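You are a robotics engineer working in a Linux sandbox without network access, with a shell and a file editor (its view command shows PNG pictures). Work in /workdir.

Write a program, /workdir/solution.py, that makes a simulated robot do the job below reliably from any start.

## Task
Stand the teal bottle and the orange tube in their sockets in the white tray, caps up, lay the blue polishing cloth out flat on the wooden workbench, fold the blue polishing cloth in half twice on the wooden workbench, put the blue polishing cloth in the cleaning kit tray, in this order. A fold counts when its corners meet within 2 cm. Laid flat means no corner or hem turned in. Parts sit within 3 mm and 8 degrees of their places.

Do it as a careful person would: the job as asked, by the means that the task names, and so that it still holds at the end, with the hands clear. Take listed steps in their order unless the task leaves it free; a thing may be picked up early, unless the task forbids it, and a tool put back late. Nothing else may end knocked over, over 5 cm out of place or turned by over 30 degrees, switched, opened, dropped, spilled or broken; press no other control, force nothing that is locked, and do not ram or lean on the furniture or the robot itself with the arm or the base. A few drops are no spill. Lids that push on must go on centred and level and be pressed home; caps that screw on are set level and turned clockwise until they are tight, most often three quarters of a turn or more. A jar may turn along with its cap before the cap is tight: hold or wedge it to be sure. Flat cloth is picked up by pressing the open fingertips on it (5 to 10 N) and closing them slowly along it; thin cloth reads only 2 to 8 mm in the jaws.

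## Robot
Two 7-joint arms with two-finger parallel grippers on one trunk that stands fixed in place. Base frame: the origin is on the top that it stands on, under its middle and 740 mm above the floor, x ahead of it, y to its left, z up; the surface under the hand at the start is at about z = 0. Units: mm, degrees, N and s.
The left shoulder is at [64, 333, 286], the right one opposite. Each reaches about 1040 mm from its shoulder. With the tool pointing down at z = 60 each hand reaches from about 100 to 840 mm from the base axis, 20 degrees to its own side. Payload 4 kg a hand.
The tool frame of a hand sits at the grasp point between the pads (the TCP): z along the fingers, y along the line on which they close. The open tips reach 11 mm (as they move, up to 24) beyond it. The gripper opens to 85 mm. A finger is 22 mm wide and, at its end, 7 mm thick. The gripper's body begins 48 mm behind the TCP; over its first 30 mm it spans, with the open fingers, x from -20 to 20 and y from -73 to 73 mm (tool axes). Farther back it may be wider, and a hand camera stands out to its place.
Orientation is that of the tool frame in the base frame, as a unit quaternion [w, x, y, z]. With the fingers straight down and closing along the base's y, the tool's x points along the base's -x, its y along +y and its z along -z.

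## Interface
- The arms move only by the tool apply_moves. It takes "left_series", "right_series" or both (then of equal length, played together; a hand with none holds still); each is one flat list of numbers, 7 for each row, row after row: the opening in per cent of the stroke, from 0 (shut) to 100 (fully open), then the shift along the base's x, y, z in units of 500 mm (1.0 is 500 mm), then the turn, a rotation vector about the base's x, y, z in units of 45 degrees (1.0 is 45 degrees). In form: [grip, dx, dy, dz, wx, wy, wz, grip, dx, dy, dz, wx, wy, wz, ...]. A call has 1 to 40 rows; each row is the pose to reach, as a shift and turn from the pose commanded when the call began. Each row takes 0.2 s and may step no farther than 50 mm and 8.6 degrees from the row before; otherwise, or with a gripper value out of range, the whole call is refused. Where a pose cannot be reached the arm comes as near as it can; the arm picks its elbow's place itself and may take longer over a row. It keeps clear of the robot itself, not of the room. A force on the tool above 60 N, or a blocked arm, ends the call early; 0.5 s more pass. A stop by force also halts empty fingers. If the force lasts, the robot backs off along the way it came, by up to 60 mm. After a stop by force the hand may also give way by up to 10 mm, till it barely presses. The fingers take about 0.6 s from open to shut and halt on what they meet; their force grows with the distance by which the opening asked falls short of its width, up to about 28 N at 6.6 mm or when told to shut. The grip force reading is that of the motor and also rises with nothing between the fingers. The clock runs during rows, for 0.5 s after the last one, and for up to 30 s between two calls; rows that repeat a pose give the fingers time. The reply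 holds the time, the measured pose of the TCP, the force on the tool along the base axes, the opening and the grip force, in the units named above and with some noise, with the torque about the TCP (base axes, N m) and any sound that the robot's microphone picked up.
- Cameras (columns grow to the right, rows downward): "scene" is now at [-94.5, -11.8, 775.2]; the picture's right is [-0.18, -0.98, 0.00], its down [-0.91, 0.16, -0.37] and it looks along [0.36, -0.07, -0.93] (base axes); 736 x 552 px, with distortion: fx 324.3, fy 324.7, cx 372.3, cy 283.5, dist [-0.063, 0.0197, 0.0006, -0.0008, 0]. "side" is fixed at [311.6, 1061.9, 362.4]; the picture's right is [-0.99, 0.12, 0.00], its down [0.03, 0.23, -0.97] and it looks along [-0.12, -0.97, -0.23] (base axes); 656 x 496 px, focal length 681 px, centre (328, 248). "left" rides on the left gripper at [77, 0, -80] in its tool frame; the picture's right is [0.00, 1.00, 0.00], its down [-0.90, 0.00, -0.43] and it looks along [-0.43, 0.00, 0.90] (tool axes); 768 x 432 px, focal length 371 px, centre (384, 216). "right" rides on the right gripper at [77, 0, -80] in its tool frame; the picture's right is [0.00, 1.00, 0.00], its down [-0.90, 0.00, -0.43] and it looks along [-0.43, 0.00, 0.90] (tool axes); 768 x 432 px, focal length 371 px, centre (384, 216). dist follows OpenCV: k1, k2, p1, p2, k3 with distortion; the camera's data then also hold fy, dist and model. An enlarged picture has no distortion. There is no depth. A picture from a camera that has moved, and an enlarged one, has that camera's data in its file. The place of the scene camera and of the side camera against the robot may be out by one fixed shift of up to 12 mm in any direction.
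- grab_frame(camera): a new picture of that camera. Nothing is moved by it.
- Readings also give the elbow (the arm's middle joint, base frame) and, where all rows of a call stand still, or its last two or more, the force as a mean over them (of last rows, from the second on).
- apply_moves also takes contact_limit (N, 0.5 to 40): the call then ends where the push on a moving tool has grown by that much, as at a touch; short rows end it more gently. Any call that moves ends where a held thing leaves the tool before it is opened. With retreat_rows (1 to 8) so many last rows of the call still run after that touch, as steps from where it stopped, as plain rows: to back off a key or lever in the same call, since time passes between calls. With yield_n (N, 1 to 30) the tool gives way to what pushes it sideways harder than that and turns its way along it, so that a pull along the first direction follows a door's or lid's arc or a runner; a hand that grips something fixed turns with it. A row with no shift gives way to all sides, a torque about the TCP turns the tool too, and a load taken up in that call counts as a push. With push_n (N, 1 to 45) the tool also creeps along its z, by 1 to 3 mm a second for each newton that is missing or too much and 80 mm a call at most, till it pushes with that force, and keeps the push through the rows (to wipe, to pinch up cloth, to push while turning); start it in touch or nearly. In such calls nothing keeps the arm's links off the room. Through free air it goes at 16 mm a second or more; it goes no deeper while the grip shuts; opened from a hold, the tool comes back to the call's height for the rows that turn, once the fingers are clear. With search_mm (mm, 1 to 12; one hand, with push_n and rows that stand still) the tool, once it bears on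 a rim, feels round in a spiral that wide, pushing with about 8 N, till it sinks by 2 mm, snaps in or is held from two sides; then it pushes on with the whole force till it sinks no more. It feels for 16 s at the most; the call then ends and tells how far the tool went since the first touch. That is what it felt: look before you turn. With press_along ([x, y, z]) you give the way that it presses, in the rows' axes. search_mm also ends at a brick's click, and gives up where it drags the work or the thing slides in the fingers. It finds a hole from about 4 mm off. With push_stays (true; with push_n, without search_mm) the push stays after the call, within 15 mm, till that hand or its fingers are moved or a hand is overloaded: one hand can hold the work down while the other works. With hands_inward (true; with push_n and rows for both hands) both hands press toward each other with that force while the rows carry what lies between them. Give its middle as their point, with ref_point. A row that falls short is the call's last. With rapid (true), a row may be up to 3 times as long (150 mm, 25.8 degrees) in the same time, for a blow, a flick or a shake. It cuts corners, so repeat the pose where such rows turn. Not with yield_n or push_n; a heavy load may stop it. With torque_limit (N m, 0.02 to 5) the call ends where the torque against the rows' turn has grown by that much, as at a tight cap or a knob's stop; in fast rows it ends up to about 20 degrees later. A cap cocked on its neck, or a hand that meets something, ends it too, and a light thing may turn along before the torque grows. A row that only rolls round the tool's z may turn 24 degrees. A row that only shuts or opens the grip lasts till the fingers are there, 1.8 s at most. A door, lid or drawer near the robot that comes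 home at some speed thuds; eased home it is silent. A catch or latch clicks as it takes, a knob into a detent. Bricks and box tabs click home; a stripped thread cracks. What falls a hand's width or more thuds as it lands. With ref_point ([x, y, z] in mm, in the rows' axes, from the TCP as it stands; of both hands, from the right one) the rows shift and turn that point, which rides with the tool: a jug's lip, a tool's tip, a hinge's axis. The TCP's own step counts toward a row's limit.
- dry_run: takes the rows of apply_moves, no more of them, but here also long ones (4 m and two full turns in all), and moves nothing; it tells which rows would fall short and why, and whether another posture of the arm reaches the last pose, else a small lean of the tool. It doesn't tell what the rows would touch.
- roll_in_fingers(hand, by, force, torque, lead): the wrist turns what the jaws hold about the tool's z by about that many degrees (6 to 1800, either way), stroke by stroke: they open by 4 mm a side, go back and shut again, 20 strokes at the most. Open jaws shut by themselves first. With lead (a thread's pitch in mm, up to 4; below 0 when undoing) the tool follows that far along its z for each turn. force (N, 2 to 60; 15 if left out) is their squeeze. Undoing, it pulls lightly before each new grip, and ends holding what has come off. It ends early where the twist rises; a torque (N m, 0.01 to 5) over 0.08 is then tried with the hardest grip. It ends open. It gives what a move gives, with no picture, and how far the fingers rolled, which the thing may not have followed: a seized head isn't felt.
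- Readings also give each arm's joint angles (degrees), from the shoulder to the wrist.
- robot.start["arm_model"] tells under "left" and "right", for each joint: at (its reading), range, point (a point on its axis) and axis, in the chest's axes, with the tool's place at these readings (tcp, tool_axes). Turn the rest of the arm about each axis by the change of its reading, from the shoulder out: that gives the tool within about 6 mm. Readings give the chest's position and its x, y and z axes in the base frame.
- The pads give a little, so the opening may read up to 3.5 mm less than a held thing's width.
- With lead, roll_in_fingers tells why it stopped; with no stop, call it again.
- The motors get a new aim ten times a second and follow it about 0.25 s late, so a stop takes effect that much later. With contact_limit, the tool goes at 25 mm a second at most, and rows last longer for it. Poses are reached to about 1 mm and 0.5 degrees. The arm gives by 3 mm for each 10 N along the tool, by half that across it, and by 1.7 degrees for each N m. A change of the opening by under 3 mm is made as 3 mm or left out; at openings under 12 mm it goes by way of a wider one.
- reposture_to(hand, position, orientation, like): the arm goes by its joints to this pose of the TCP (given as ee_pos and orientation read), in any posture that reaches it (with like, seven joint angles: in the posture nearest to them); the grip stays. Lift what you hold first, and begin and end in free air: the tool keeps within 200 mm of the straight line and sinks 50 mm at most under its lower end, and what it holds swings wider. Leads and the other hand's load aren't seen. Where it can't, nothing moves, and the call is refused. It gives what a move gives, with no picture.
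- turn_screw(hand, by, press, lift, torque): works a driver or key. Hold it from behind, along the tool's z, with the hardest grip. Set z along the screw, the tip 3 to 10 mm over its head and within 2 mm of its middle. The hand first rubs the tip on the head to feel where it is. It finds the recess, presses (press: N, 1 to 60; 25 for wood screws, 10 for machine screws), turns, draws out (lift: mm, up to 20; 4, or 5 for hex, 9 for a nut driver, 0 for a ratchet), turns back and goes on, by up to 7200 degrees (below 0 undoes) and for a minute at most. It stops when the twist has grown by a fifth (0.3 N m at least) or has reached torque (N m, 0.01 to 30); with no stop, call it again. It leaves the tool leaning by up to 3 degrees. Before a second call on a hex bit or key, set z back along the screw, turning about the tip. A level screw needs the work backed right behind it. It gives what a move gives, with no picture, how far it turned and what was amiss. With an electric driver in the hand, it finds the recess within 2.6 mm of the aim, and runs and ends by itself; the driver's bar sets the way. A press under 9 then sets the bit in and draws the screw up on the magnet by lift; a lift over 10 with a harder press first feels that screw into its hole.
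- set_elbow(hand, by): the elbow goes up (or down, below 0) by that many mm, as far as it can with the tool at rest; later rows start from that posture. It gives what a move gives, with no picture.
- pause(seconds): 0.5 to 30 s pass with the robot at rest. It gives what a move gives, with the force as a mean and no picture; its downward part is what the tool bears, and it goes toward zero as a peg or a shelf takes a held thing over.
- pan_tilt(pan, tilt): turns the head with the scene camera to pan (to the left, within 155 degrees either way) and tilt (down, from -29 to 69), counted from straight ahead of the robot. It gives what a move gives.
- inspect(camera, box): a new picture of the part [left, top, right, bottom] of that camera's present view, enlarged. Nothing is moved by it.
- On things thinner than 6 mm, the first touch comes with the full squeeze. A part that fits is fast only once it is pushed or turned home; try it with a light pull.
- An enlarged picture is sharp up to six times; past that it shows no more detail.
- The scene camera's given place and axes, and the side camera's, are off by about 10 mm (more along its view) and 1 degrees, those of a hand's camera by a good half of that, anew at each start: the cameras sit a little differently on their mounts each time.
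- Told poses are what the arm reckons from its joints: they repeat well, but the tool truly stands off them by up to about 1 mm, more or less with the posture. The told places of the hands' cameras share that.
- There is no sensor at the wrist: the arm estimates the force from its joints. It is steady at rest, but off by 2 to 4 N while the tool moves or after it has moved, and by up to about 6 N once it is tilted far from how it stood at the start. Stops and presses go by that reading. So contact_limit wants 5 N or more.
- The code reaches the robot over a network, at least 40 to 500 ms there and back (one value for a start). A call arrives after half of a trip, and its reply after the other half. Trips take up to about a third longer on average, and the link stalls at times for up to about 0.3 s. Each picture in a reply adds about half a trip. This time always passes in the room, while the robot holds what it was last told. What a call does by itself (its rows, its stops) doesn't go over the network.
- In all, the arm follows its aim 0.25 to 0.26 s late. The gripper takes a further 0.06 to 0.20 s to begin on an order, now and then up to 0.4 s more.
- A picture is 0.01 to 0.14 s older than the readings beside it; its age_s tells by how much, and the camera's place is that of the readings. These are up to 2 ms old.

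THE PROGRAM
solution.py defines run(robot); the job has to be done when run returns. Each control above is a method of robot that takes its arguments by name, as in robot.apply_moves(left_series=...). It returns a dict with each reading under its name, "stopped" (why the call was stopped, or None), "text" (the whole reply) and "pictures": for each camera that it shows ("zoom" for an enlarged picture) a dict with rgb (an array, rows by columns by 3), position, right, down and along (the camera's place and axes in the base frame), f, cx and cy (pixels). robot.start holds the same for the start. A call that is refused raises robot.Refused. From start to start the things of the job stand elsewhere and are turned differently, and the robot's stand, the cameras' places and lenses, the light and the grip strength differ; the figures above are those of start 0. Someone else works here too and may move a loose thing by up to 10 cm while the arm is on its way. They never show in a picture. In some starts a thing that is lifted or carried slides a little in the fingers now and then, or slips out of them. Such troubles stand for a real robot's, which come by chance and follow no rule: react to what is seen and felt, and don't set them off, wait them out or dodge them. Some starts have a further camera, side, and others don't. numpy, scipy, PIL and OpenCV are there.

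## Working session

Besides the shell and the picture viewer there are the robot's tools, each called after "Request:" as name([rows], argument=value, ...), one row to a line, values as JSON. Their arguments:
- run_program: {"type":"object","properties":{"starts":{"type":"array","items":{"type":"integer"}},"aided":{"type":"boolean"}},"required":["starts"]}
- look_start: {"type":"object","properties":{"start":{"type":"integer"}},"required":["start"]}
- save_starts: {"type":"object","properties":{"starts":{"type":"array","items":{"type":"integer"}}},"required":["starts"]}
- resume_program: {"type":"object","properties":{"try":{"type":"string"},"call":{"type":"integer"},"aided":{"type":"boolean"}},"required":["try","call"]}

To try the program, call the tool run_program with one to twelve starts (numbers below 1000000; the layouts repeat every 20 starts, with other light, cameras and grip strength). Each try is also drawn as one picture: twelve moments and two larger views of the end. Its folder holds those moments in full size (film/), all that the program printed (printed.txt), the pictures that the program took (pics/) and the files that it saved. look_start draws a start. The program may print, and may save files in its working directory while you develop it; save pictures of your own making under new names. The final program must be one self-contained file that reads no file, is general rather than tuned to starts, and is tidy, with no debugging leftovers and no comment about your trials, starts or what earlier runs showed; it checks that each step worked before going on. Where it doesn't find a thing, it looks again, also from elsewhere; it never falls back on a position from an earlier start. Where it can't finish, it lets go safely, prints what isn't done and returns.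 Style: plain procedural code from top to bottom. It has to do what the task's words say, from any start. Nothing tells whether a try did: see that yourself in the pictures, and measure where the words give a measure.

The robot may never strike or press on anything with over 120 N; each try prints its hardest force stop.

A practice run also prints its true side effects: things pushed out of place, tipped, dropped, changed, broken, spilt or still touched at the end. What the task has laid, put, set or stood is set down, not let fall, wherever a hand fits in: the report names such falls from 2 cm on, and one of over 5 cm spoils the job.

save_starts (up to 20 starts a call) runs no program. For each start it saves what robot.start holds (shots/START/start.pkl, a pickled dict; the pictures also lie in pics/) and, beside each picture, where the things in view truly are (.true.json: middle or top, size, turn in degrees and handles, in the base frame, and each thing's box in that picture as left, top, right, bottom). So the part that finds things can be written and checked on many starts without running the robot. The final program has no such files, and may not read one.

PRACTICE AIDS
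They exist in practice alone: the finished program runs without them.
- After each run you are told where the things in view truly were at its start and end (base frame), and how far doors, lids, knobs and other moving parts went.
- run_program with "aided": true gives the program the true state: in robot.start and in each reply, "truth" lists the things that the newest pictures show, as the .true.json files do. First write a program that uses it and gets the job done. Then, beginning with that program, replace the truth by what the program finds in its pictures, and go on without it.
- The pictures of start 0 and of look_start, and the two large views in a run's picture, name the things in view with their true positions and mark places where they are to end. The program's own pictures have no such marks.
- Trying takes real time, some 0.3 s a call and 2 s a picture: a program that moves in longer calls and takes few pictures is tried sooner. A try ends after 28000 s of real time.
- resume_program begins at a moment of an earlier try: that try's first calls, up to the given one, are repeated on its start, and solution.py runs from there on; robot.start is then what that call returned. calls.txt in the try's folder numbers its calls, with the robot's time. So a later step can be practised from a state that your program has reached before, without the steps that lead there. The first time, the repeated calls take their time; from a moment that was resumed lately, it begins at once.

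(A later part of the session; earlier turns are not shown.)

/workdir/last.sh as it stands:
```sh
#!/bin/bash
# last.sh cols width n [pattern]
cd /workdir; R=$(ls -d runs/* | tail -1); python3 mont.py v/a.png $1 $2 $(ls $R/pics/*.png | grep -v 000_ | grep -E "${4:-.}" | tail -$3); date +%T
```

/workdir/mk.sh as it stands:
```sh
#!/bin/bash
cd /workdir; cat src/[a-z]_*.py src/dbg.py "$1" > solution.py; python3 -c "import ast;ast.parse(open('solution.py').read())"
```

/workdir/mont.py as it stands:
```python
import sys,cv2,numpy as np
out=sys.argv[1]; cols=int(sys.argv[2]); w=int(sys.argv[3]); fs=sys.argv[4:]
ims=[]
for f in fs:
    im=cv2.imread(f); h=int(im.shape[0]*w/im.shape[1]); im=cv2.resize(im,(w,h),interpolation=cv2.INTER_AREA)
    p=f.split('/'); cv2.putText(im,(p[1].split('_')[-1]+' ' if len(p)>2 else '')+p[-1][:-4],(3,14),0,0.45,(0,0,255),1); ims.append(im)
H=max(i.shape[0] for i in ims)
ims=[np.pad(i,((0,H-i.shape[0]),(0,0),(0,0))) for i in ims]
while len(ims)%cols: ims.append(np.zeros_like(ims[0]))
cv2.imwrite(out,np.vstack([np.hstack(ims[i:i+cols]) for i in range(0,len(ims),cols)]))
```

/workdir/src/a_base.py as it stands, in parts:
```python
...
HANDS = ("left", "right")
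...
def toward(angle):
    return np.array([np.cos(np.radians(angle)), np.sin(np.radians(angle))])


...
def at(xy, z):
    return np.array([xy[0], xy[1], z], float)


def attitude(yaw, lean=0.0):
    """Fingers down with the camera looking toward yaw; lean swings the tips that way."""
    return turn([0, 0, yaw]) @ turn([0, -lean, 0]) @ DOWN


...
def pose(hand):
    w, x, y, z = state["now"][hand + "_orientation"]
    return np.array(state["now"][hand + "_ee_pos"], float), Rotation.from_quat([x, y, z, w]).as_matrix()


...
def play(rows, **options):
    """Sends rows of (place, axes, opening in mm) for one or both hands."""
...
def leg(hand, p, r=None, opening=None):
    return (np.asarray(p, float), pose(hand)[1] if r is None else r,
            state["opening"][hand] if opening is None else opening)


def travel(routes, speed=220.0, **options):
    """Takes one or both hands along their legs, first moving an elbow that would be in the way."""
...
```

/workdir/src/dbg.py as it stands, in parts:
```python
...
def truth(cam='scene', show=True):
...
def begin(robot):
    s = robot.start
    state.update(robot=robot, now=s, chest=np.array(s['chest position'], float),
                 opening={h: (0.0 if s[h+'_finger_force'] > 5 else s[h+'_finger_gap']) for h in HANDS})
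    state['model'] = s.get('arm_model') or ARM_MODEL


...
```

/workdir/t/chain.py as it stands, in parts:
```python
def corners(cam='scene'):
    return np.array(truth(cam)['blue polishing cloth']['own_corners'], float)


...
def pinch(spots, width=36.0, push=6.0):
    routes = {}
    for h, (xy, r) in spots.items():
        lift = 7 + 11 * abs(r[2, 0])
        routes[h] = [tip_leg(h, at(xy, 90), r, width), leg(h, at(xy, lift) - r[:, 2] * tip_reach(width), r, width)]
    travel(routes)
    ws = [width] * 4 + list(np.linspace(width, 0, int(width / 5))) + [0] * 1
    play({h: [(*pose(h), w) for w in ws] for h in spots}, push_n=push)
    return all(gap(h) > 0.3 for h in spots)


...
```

Request:
run_program(starts=[0,1,2], aided=true)

```text
start 0: the program ran to its end; ended at 62 s after 23 calls; force stops 0; side effects: kit cloth is still touched; picture: runs/011_start0/film.png
truly, at the start (base frame, mm): teal mist bottle middle [478.0, -210.0, 16.0], turned -84.0 degrees; orange swab tube middle [330.0, -205.0, 9.0], turned 0.0 degrees; blue polishing cloth middle [364.0, 90.0, 16.0], its own corners [[296.0, 162.0, 13.0], [351.0, 89.0, 1.0], [385.0, -76.0, 1.0], [431.0, 176.0, 1.0]], 36% lying open; wooden workbench top [339.0, -135.0, 0.0], turned 90.0 degrees; cleaning kit tray top [340.0, -353.0, 4.0], turned 90.0 degrees; cleaning kit tray middle [340.0, -385.0, 15.0], turned -90.0 degrees
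truly, at the end (base frame, mm): teal mist bottle middle [478.0, -210.0, 16.0], turned -84.0 degrees; orange swab tube middle [330.0, -205.0, 9.0], turned 0.0 degrees; blue polishing cloth middle [422.0, 116.0, 12.0], its own corners [[360.0, 230.0, 1.0], [312.0, 114.0, 2.0], [414.0, -33.0, 1.0], [569.0, 152.0, 1.0]], 42% lying open; wooden workbench top [339.0, -135.0, 0.0], turned 90.0 degrees; cleaning kit tray top [340.0, -353.0, 4.0], turned 90.0 degrees; cleaning kit tray middle [340.0, -385.0, 15.0], turned -90.0 degrees
  t3 l p[230 520 200] g85.3 F[-1  0  1] el706 r p[ 229 -521  200] g85.3 F[1 3 1] el706 
  t9 l p[145 461 159] g85.3 F[1 0 2] el644 
  t14 l p[261 480 202] g85.3 F[ 1 -2  1] el466 
  t18 r p[ 165 -429  157] g85.3 F[0 1 1] el642 
  t22 r p[ 260 -480  201] g85.3 F[-1  2 -1] el467 
TRUTH [[296, 162, 13], [351, 89, 1], [385, -76, 1], [431, 176, 1]] open 0.36 top 52.0
  elbow right -50 10
  t28 l p[410 157  30] g35.7 F[1 0 1] el398 r p[384 -48  30] g36.4 F[2 2 2] el436 
  t33 l p[410 157  25] g2.0 F[-2  1  6] el397 r p[384 -48  25] g0.7 F[0 2 5] el435 
  t35 l p[344 138 198] g2.0 F[ 0 -2  0] el477 r p[339 -84 198] g0.0 F[1 3 2] el459 stopped in row 8 (right hand): the held thing left the tool; the commanded pose is now the measured one
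TRUTH [[290, 161, 5], [330, 81, 2], [421, -37, 1], [345, 148, 166]] open 0.2 top 187.0
  t40 l p[550 134  30] g2.0 F[ 0 -2  2] el379 r p[550 -93  30] g0.0 F[0 1 1] el350 
  t43 l p[565 149  25] g42.5 F[ 1 -1  2] el376 r p[ 564 -108   22] g42.8 F[-4  3  4] el346 
  elbow left -50 4
  t48 l p[330 150 230] g85.3 F[ 0 -1  3] el559 r p[ 330 -111  229] g84.7 F[1 1 0] el557 
TRUTH [[360, 230, 1], [312, 114, 3], [414, -33, 1], [570, 152, 1]] open 0.42 top 46.0
TRUTH [[360, 230, 1], [312, 114, 3], [414, -33, 1], [570, 152, 1]] open 0.42 top 46.0
TRUTH [[360, 230, 1], [312, 114, 3], [414, -33, 1], [570, 152, 1]] open 0.42 top 46.0
  elbow left -50 6
  elbow right -100 6
  t56 l p[454 189 121] g30.9 F[ 5 21  2] el462 r p[366  32 119] g29.9 F[ -6 -20   1] el524 
  SHORT left 12 4 [-26.  74. -80. 109.  76.  73.  44.] head pan, tilt: [-10.1, 68.3]
  t58 l p[463 192  30] g30.9 F[ 9 23  1] el409 r p[366  41  29] g29.9 F[ -9 -20   2] el481 
  t62 l p[464 192  25] g0.0 F[ 7 23  6] el405 r p[368  40  25] g0.0 F[ -6 -21   6] el479

start 1: the program ran to its end; ended at 37 s after 9 calls; force stops 0; side effects: kit cloth is still touched; picture: runs/011_start1/film.png
truly, at the start (base frame, mm): teal mist bottle middle [441.0, -202.0, 16.0], turned -94.0 degrees; orange swab tube middle [330.0, -205.0, 9.0], turned 0.0 degrees; blue polishing cloth middle [364.0, 90.0, 16.0], its own corners [[296.0, 162.0, 13.0], [351.0, 89.0, 1.0], [385.0, -77.0, 1.0], [431.0, 175.0, 1.0]], 36% lying open; wooden workbench top [339.0, -135.0, 0.0], turned 90.0 degrees; cleaning kit tray top [340.0, -354.0, 4.0], turned 90.0 degrees; cleaning kit tray middle [340.0, -385.0, 15.0], turned -90.0 degrees
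truly, at the end (base frame, mm): teal mist bottle middle [441.0, -202.0, 16.0], turned -94.0 degrees; orange swab tube middle [330.0, -205.0, 9.0], turned 0.0 degrees; blue polishing cloth middle [364.0, 89.0, 16.0], its own corners [[296.0, 163.0, 13.0], [351.0, 89.0, 1.0], [386.0, -63.0, 0.0], [423.0, 168.0, 0.0]], 36% lying open; wooden workbench top [339.0, -135.0, 0.0], turned 90.0 degrees; cleaning kit tray top [340.0, -354.0, 4.0], turned 90.0 degrees; cleaning kit tray middle [340.0, -385.0, 15.0], turned -90.0 degrees
  t3 l p[230 520 199] g85.3 F[0 2 1] el699 r p[ 230 -520  200] g85.3 F[-1  1  0] el707 
  t5 l p[216 455 199] g85.3 F[-1  0 -1] el614 
  t7 l p[261 480 201] g85.3 F[ 0 -1  0] el467 
  t11 r p[ 162 -430  156] g85.3 F[-1  0  0] el641 
  t15 r p[ 260 -480  201] g85.3 F[-1  1  0] el467 
TRUTH [[296, 162, 13], [351, 89, 1], [385, -77, 1], [431, 175, 1]] open 0.36 top 52.0
  elbow right -50 10
  t20 l p[414 160  31] g26.5 F[-1  0 -2] el397 r p[384 -55  31] g26.5 F[ 1 -1  1] el437 
  t37 l p[414 160  25] g5.1 F[-2  0  6] el398 r p[384 -54  25] g0.0 F[0 0 6] el435

start 2: the program ran to its end; ended at 41 s after 9 calls; force stops 0; side effects: kit cloth is still touched; picture: runs/011_start2/film.png
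truly, at the start (base frame, mm): teal mist bottle middle [444.0, -187.0, 16.0], turned -95.0 degrees; orange swab tube middle [330.0, -205.0, 9.0], turned 0.0 degrees; blue polishing cloth middle [364.0, 90.0, 16.0], its own corners [[296.0, 162.0, 13.0], [351.0, 89.0, 1.0], [385.0, -76.0, 1.0], [431.0, 176.0, 1.0]], 36% lying open; wooden workbench top [339.0, -135.0, 0.0], turned 90.0 degrees; cleaning kit tray top [340.0, -353.0, 4.0], turned 90.0 degrees; cleaning kit tray middle [340.0, -385.0, 15.0], turned -90.0 degrees
truly, at the end (base frame, mm): teal mist bottle middle [444.0, -187.0, 16.0], turned -95.0 degrees; orange swab tube middle [330.0, -205.0, 9.0], turned 0.0 degrees; blue polishing cloth middle [364.0, 91.0, 15.0], its own corners [[295.0, 164.0, 12.0], [351.0, 89.0, 1.0], [384.0, -64.0, 1.0], [422.0, 172.0, 4.0]], 36% lying open; wooden workbench top [339.0, -135.0, 0.0], turned 90.0 degrees; cleaning kit tray top [340.0, -353.0, 4.0], turned 90.0 degrees; cleaning kit tray middle [340.0, -385.0, 15.0], turned -90.0 degrees
  t4 l p[230 520 199] g85.2 F[ 2 -1  0] el707 r p[ 231 -520  200] g85.2 F[-1  3  1] el707 
  t12 l p[143 453 156] g85.2 F[ 0  2 -1] el645 
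  t19 l p[260 480 201] g85.2 F[2 0 0] el464 
  t24 r p[ 158 -433  154] g85.2 F[-1  2  0] el643 
  t28 r p[ 260 -480  201] g85.2 F[-1  1  0] el467 
TRUTH [[296, 162, 13], [351, 89, 1], [385, -76, 1], [431, 176, 1]] open 0.36 top 52.0
  elbow right -50 10
  t32 l p[404 151  31] g30.5 F[1 0 0] el401 r p[383 -40  31] g30.5 F[0 1 1] el438 
  t41 l p[405 151  26] g1.7 F[1 0 7] el399 r p[384 -40  25] g0.0 F[0 1 5] el435
```

```bash
cd /workdir; ls -la --time-style=full-iso runs/01[1-9]*/film.png; grep -E "TRUTH|SHORT|stopped" runs/01[1-9]*/printed.txt | uniq | cut -c10-200
```

```text
-rw-r--r-- 1 agent agent 1296623 1970-01-01 00:00:00.000000000 +0000 runs/011_start0/film.png
-rw-r--r-- 1 agent agent  935873 1970-01-01 00:00:00.000000000 +0000 runs/011_start1/film.png
-rw-r--r-- 1 agent agent 1069647 1970-01-01 00:00:00.000000000 +0000 runs/011_start2/film.png
start0/printed.txt:TRUTH [[296, 162, 13], [351, 89, 1], [385, -76, 1], [431, 176, 1]] open 0.36 top 52.0
start0/printed.txt:  t35 l p[344 138 198] g2.0 F[ 0 -2  0] el477 r p[339 -84 198] g0.0 F[1 3 2] el459 stopped in row 8 (right hand): the held thing left the tool; the commanded pose is now th
start0/printed.txt:TRUTH [[290, 161, 5], [330, 81, 2], [421, -37, 1], [345, 148, 166]] open 0.2 top 187.0
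start0/printed.txt:TRUTH [[360, 230, 1], [312, 114, 3], [414, -33, 1], [570, 152, 1]] open 0.42 top 46.0
start0/printed.txt:  SHORT left 12 4 [-26.  74. -80. 109.  76.  73.  44.] head pan, tilt: [-10.1, 68.3]
start1/printed.txt:TRUTH [[296, 162, 13], [351, 89, 1], [385, -77, 1], [431, 175, 1]] open 0.36 top 52.0
start2/printed.txt:TRUTH [[296, 162, 13], [351, 89, 1], [385, -76, 1], [431, 176, 1]] open 0.36 top 52.0
```

```bash
cd /workdir
python3 - <<'E'
import cv2,numpy as np
f=lambda i,h:cv2.resize(i,None,fx=h/i.shape[0],fy=h/i.shape[0],interpolation=cv2.INTER_CUBIC)
a=cv2.imread('runs/005_start0/pics/015_right.png')[120:420,300:700]
import glob
b=cv2.imread(sorted(glob.glob('runs/011_start1/film/*'))[-1]); print(b.shape)
c=cv2.imread('runs/009_start0/pics/050_left.png')[70:370,0:400]
g=cv2.cvtColor(c,cv2.COLOR_BGR2GRAY); g=cv2.cvtColor(cv2.createCLAHE(4,(3,3)).apply(cv2.GaussianBlur(g,(0,0),1.2)),cv2.COLOR_GRAY2BGR)
d=cv2.imread('runs/011_start1/film.png')[620:980,640:1280]
cv2.imwrite('v/a.png',np.hstack([f(a,450),f(g,450),f(d,450)]))
E
```

```text
(400, 640, 3)
```

View /workdir/v/a.png

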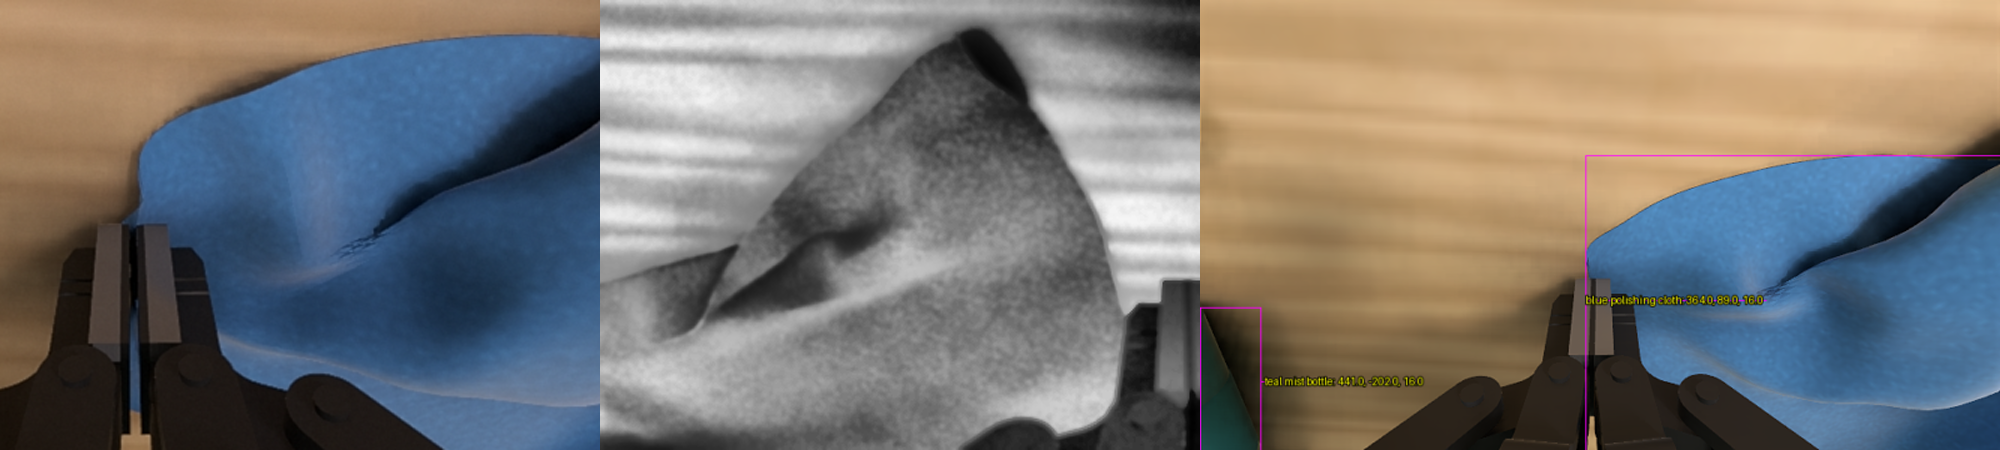

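```bash
cd /workdir; python3 - <<'E'
s=open('t/chain.py').read()
a=s.index("    ws = [width] * 4"); b=s.index("    return all(gap")
s=s[:a]+'''    ws = [width] * 4 + list(np.linspace(width, 12, int((width - 12) / STEP[0]) + 1))[1:] + [0] * 4
    play({h: [(pose(h)[0] + pose(h)[1][:, 0] * 0.15 * i, pose(h)[1], w) for i, w in enumerate(ws)] for h in spots}, push_n=push)
'''+s[b:]+'\n\nSTEP = [5.0]\n'
open('t/chain.py','w').write(s)
E
cat t/chain.py > t/c6.py; cat >> t/c6.py <<'E'


def run(robot):
    begin(robot)
    B = {'left': -138, 'right': 92}; Y = {'left': -48, 'right': 2}
    for s, w, push in [(35, 50, 6), (40, 60, 6), (15, 50, 6), (30, 40, 10)]:
        print('VARIANT', s, w, push)
        C = corners('right' if s != 35 else 'scene'); C = {'left': C[3, :2], 'right': C[2, :2]}
        pinch({h: (C[h] + s * toward(B[h]), attitude(Y[h])) for h in HANDS}, w, push)
        P = {h: pose(h) for h in HANDS}
        travel({h: [leg(h, P[h][0] + at(-20 * toward(B[h]) * 0, 50))] for h in HANDS}, speed=100)
        truth('left', False); truth('right')
        travel({h: [leg(h, P[h][0] + [0, 0, 3])] for h in HANDS}, speed=150)
        play({h: [(*pose(h), 0)] * 2 + [(pose(h)[0] - at(toward(B[h]), 0) * 0.1 * o, P[h][1], o) for o in np.linspace(12, w + 6, 8)] for h in HANDS}, push_n=5)
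        travel({h: [leg(h, at(P[h][0], 90))] for h in HANDS})
    truth('left', False); truth('right')
E
./mk.sh t/c6.py
```

```text
(no output)
```

Request:
resume_program(try="011_start0", call=5, aided=true)

```text
start 0: the program ran to its end; ended at 110 s after 39 calls; force stops 0; side effects: none; picture: runs/012_start0/film.png
truly, at the start (base frame, mm): teal mist bottle middle [478.0, -210.0, 16.0], turned -84.0 degrees; orange swab tube middle [330.0, -205.0, 9.0], turned 0.0 degrees; blue polishing cloth middle [364.0, 90.0, 16.0], its own corners [[296.0, 162.0, 13.0], [351.0, 89.0, 1.0], [385.0, -76.0, 1.0], [431.0, 176.0, 1.0]], 36% lying open; wooden workbench top [339.0, -135.0, 0.0], turned 90.0 degrees; cleaning kit tray top [340.0, -353.0, 4.0], turned 90.0 degrees; cleaning kit tray middle [340.0, -385.0, 15.0], turned -90.0 degrees
truly, at the end (base frame, mm): teal mist bottle middle [478.0, -210.0, 16.0], turned -84.0 degrees; orange swab tube middle [330.0, -205.0, 9.0], turned 0.0 degrees; blue polishing cloth middle [368.0, 85.0, 10.0], its own corners [[288.0, 157.0, 19.0], [339.0, 79.0, 1.0], [378.0, -70.0, 1.0], [448.0, 163.0, 1.0]], 39% lying open; wooden workbench top [339.0, -135.0, 0.0], turned 90.0 degrees; cleaning kit tray top [340.0, -353.0, 4.0], turned 90.0 degrees; cleaning kit tray middle [340.0, -385.0, 15.0], turned -90.0 degrees
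1 1 1] el406 r p[383 -41  27] g2.0 F[2 2 1] el440 
  t44 l p[408 157  22] g56.4 F[0 0 2] el401 r p[383 -46  21] g56.4 F[0 3 2] el437 
  t46 l p[404 154  90] g56.4 F[0 0 0] el448 r p[383 -40  90] g56.4 F[-1  3 -1] el478 
VARIANT 40 60 6
TRUTH [[294, 163, 14], [348, 88, 1], [392, -84, 1], [417, 174, 1]] open 0.36 top 51.0
  t48 l p[387 147  26] g60.9 F[ 2 -1  1] el411 r p[391 -44  25] g60.5 F[2 1 1] el437 
  t58 l p[386 148  27] g6.8 F[ 2 -2  6] el415 r p[389 -44  25] g2.4 F[-1  2  6] el440 
  t60 l p[385 149  74] g2.7 F[ 0 -1  0] el450 r p[388 -44  74] g2.4 F[1 1 1] el473 
TRUTH [[299, 160, 15], [352, 84, 1], [385, -45, 50], [407, 162, 23]] open 0.31 top 76.0
  t62 l p[386 147  32] g2.7 F[-1 -1  4] el419 r p[388 -44  28] g2.4 F[1 2 2] el443 
  SHORT left 13 1 [-16.  73. -80. 118.  80.  73. 129.] head pan, tilt: [-10.1, 68.3]
  t66 l p[392 152  19] g66.6 F[-1  2  2] el412 r p[388 -50  19] g66.6 F[0 5 4] el440 
  t68 l p[385 147  90] g66.3 F[ 0 -2  1] el460 r p[389 -44  90] g66.3 F[ 0  2 -2] el481 
VARIANT 15 50 6
TRUTH [[293, 162, 17], [340, 80, 1], [384, -52, 1], [450, 176, 1]] open 0.38 top 43.0
  t70 l p[440 166  28] g50.3 F[ 0 -2  2] el405 r p[384 -36  27] g50.3 F[-2  3  1] el445 
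  t80 l p[438 166  25] g2.4 F[0 0 5] el407 r p[382 -36  26] g2.4 F[2 3 4] el448 
  t82 l p[438 168  74] g2.4 F[ 1  0 -1] el442 r p[381 -37  74] g2.4 F[2 1 0] el478 
TRUTH [[292, 154, 22], [340, 78, 2], [380, -31, 32], [440, 165, 52]] open 0.36 top 67.0
  t84 l p[438 166  27] g2.4 F[ 1 -2  1] el410 r p[382 -36  28] g2.4 F[-1  1  2] el451 
  t87 l p[442 170  21] g56.8 F[ 1 -1  1] el406 r p[382 -42  21] g56.8 F[1 3 4] el449 
  t89 l p[438 166  90] g56.4 F[0 0 2] el450 r p[382 -36  90] g56.8 F[-3  3 -1] el488 
VARIANT 30 40 10
TRUTH [[290, 157, 21], [339, 79, 3], [377, -61, 1], [447, 170, 1]] open 0.38 top 41.0
  t91 l p[424 150  29] g40.5 F[0 0 0] el417 r p[375 -31  28] g39.4 F[0 2 1] el453 
  t100 l p[424 149  25] g2.7 F[ 0 -4 11] el417 r p[375 -31  26] g2.4 F[2 1 9] el453 
  t102 l p[423 152  71] g2.7 F[2 0 1] el449 r p[374 -31  72] g2.4 F[0 3 0] el482 
TRUTH [[288, 156, 19], [340, 78, 2], [376, -37, 15], [429, 155, 22]] open 0.36 top 66.0
  t104 l p[423 148  28] g2.7 F[ 0 -2  3] el420 r p[374 -31  29] g2.4 F[-2  3  3] el456 
  t107 l p[426 152  23] g46.2 F[ 2 -1  3] el416 r p[376 -35  23] g45.6 F[1 3 5] el455 
  t108 l p[424 150  90] g46.2 F[1 0 1] el459 r p[375 -31  90] g45.6 F[1 1 2] el493 
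TRUTH [[288, 157, 19], [339, 79, 1], [378, -70, 1], [448, 163, 1]] open 0.39 top 40.0
```

```bash
cd /workdir; ./last.sh 4 440 14 'left|right'
```

```text
01:54:49
```

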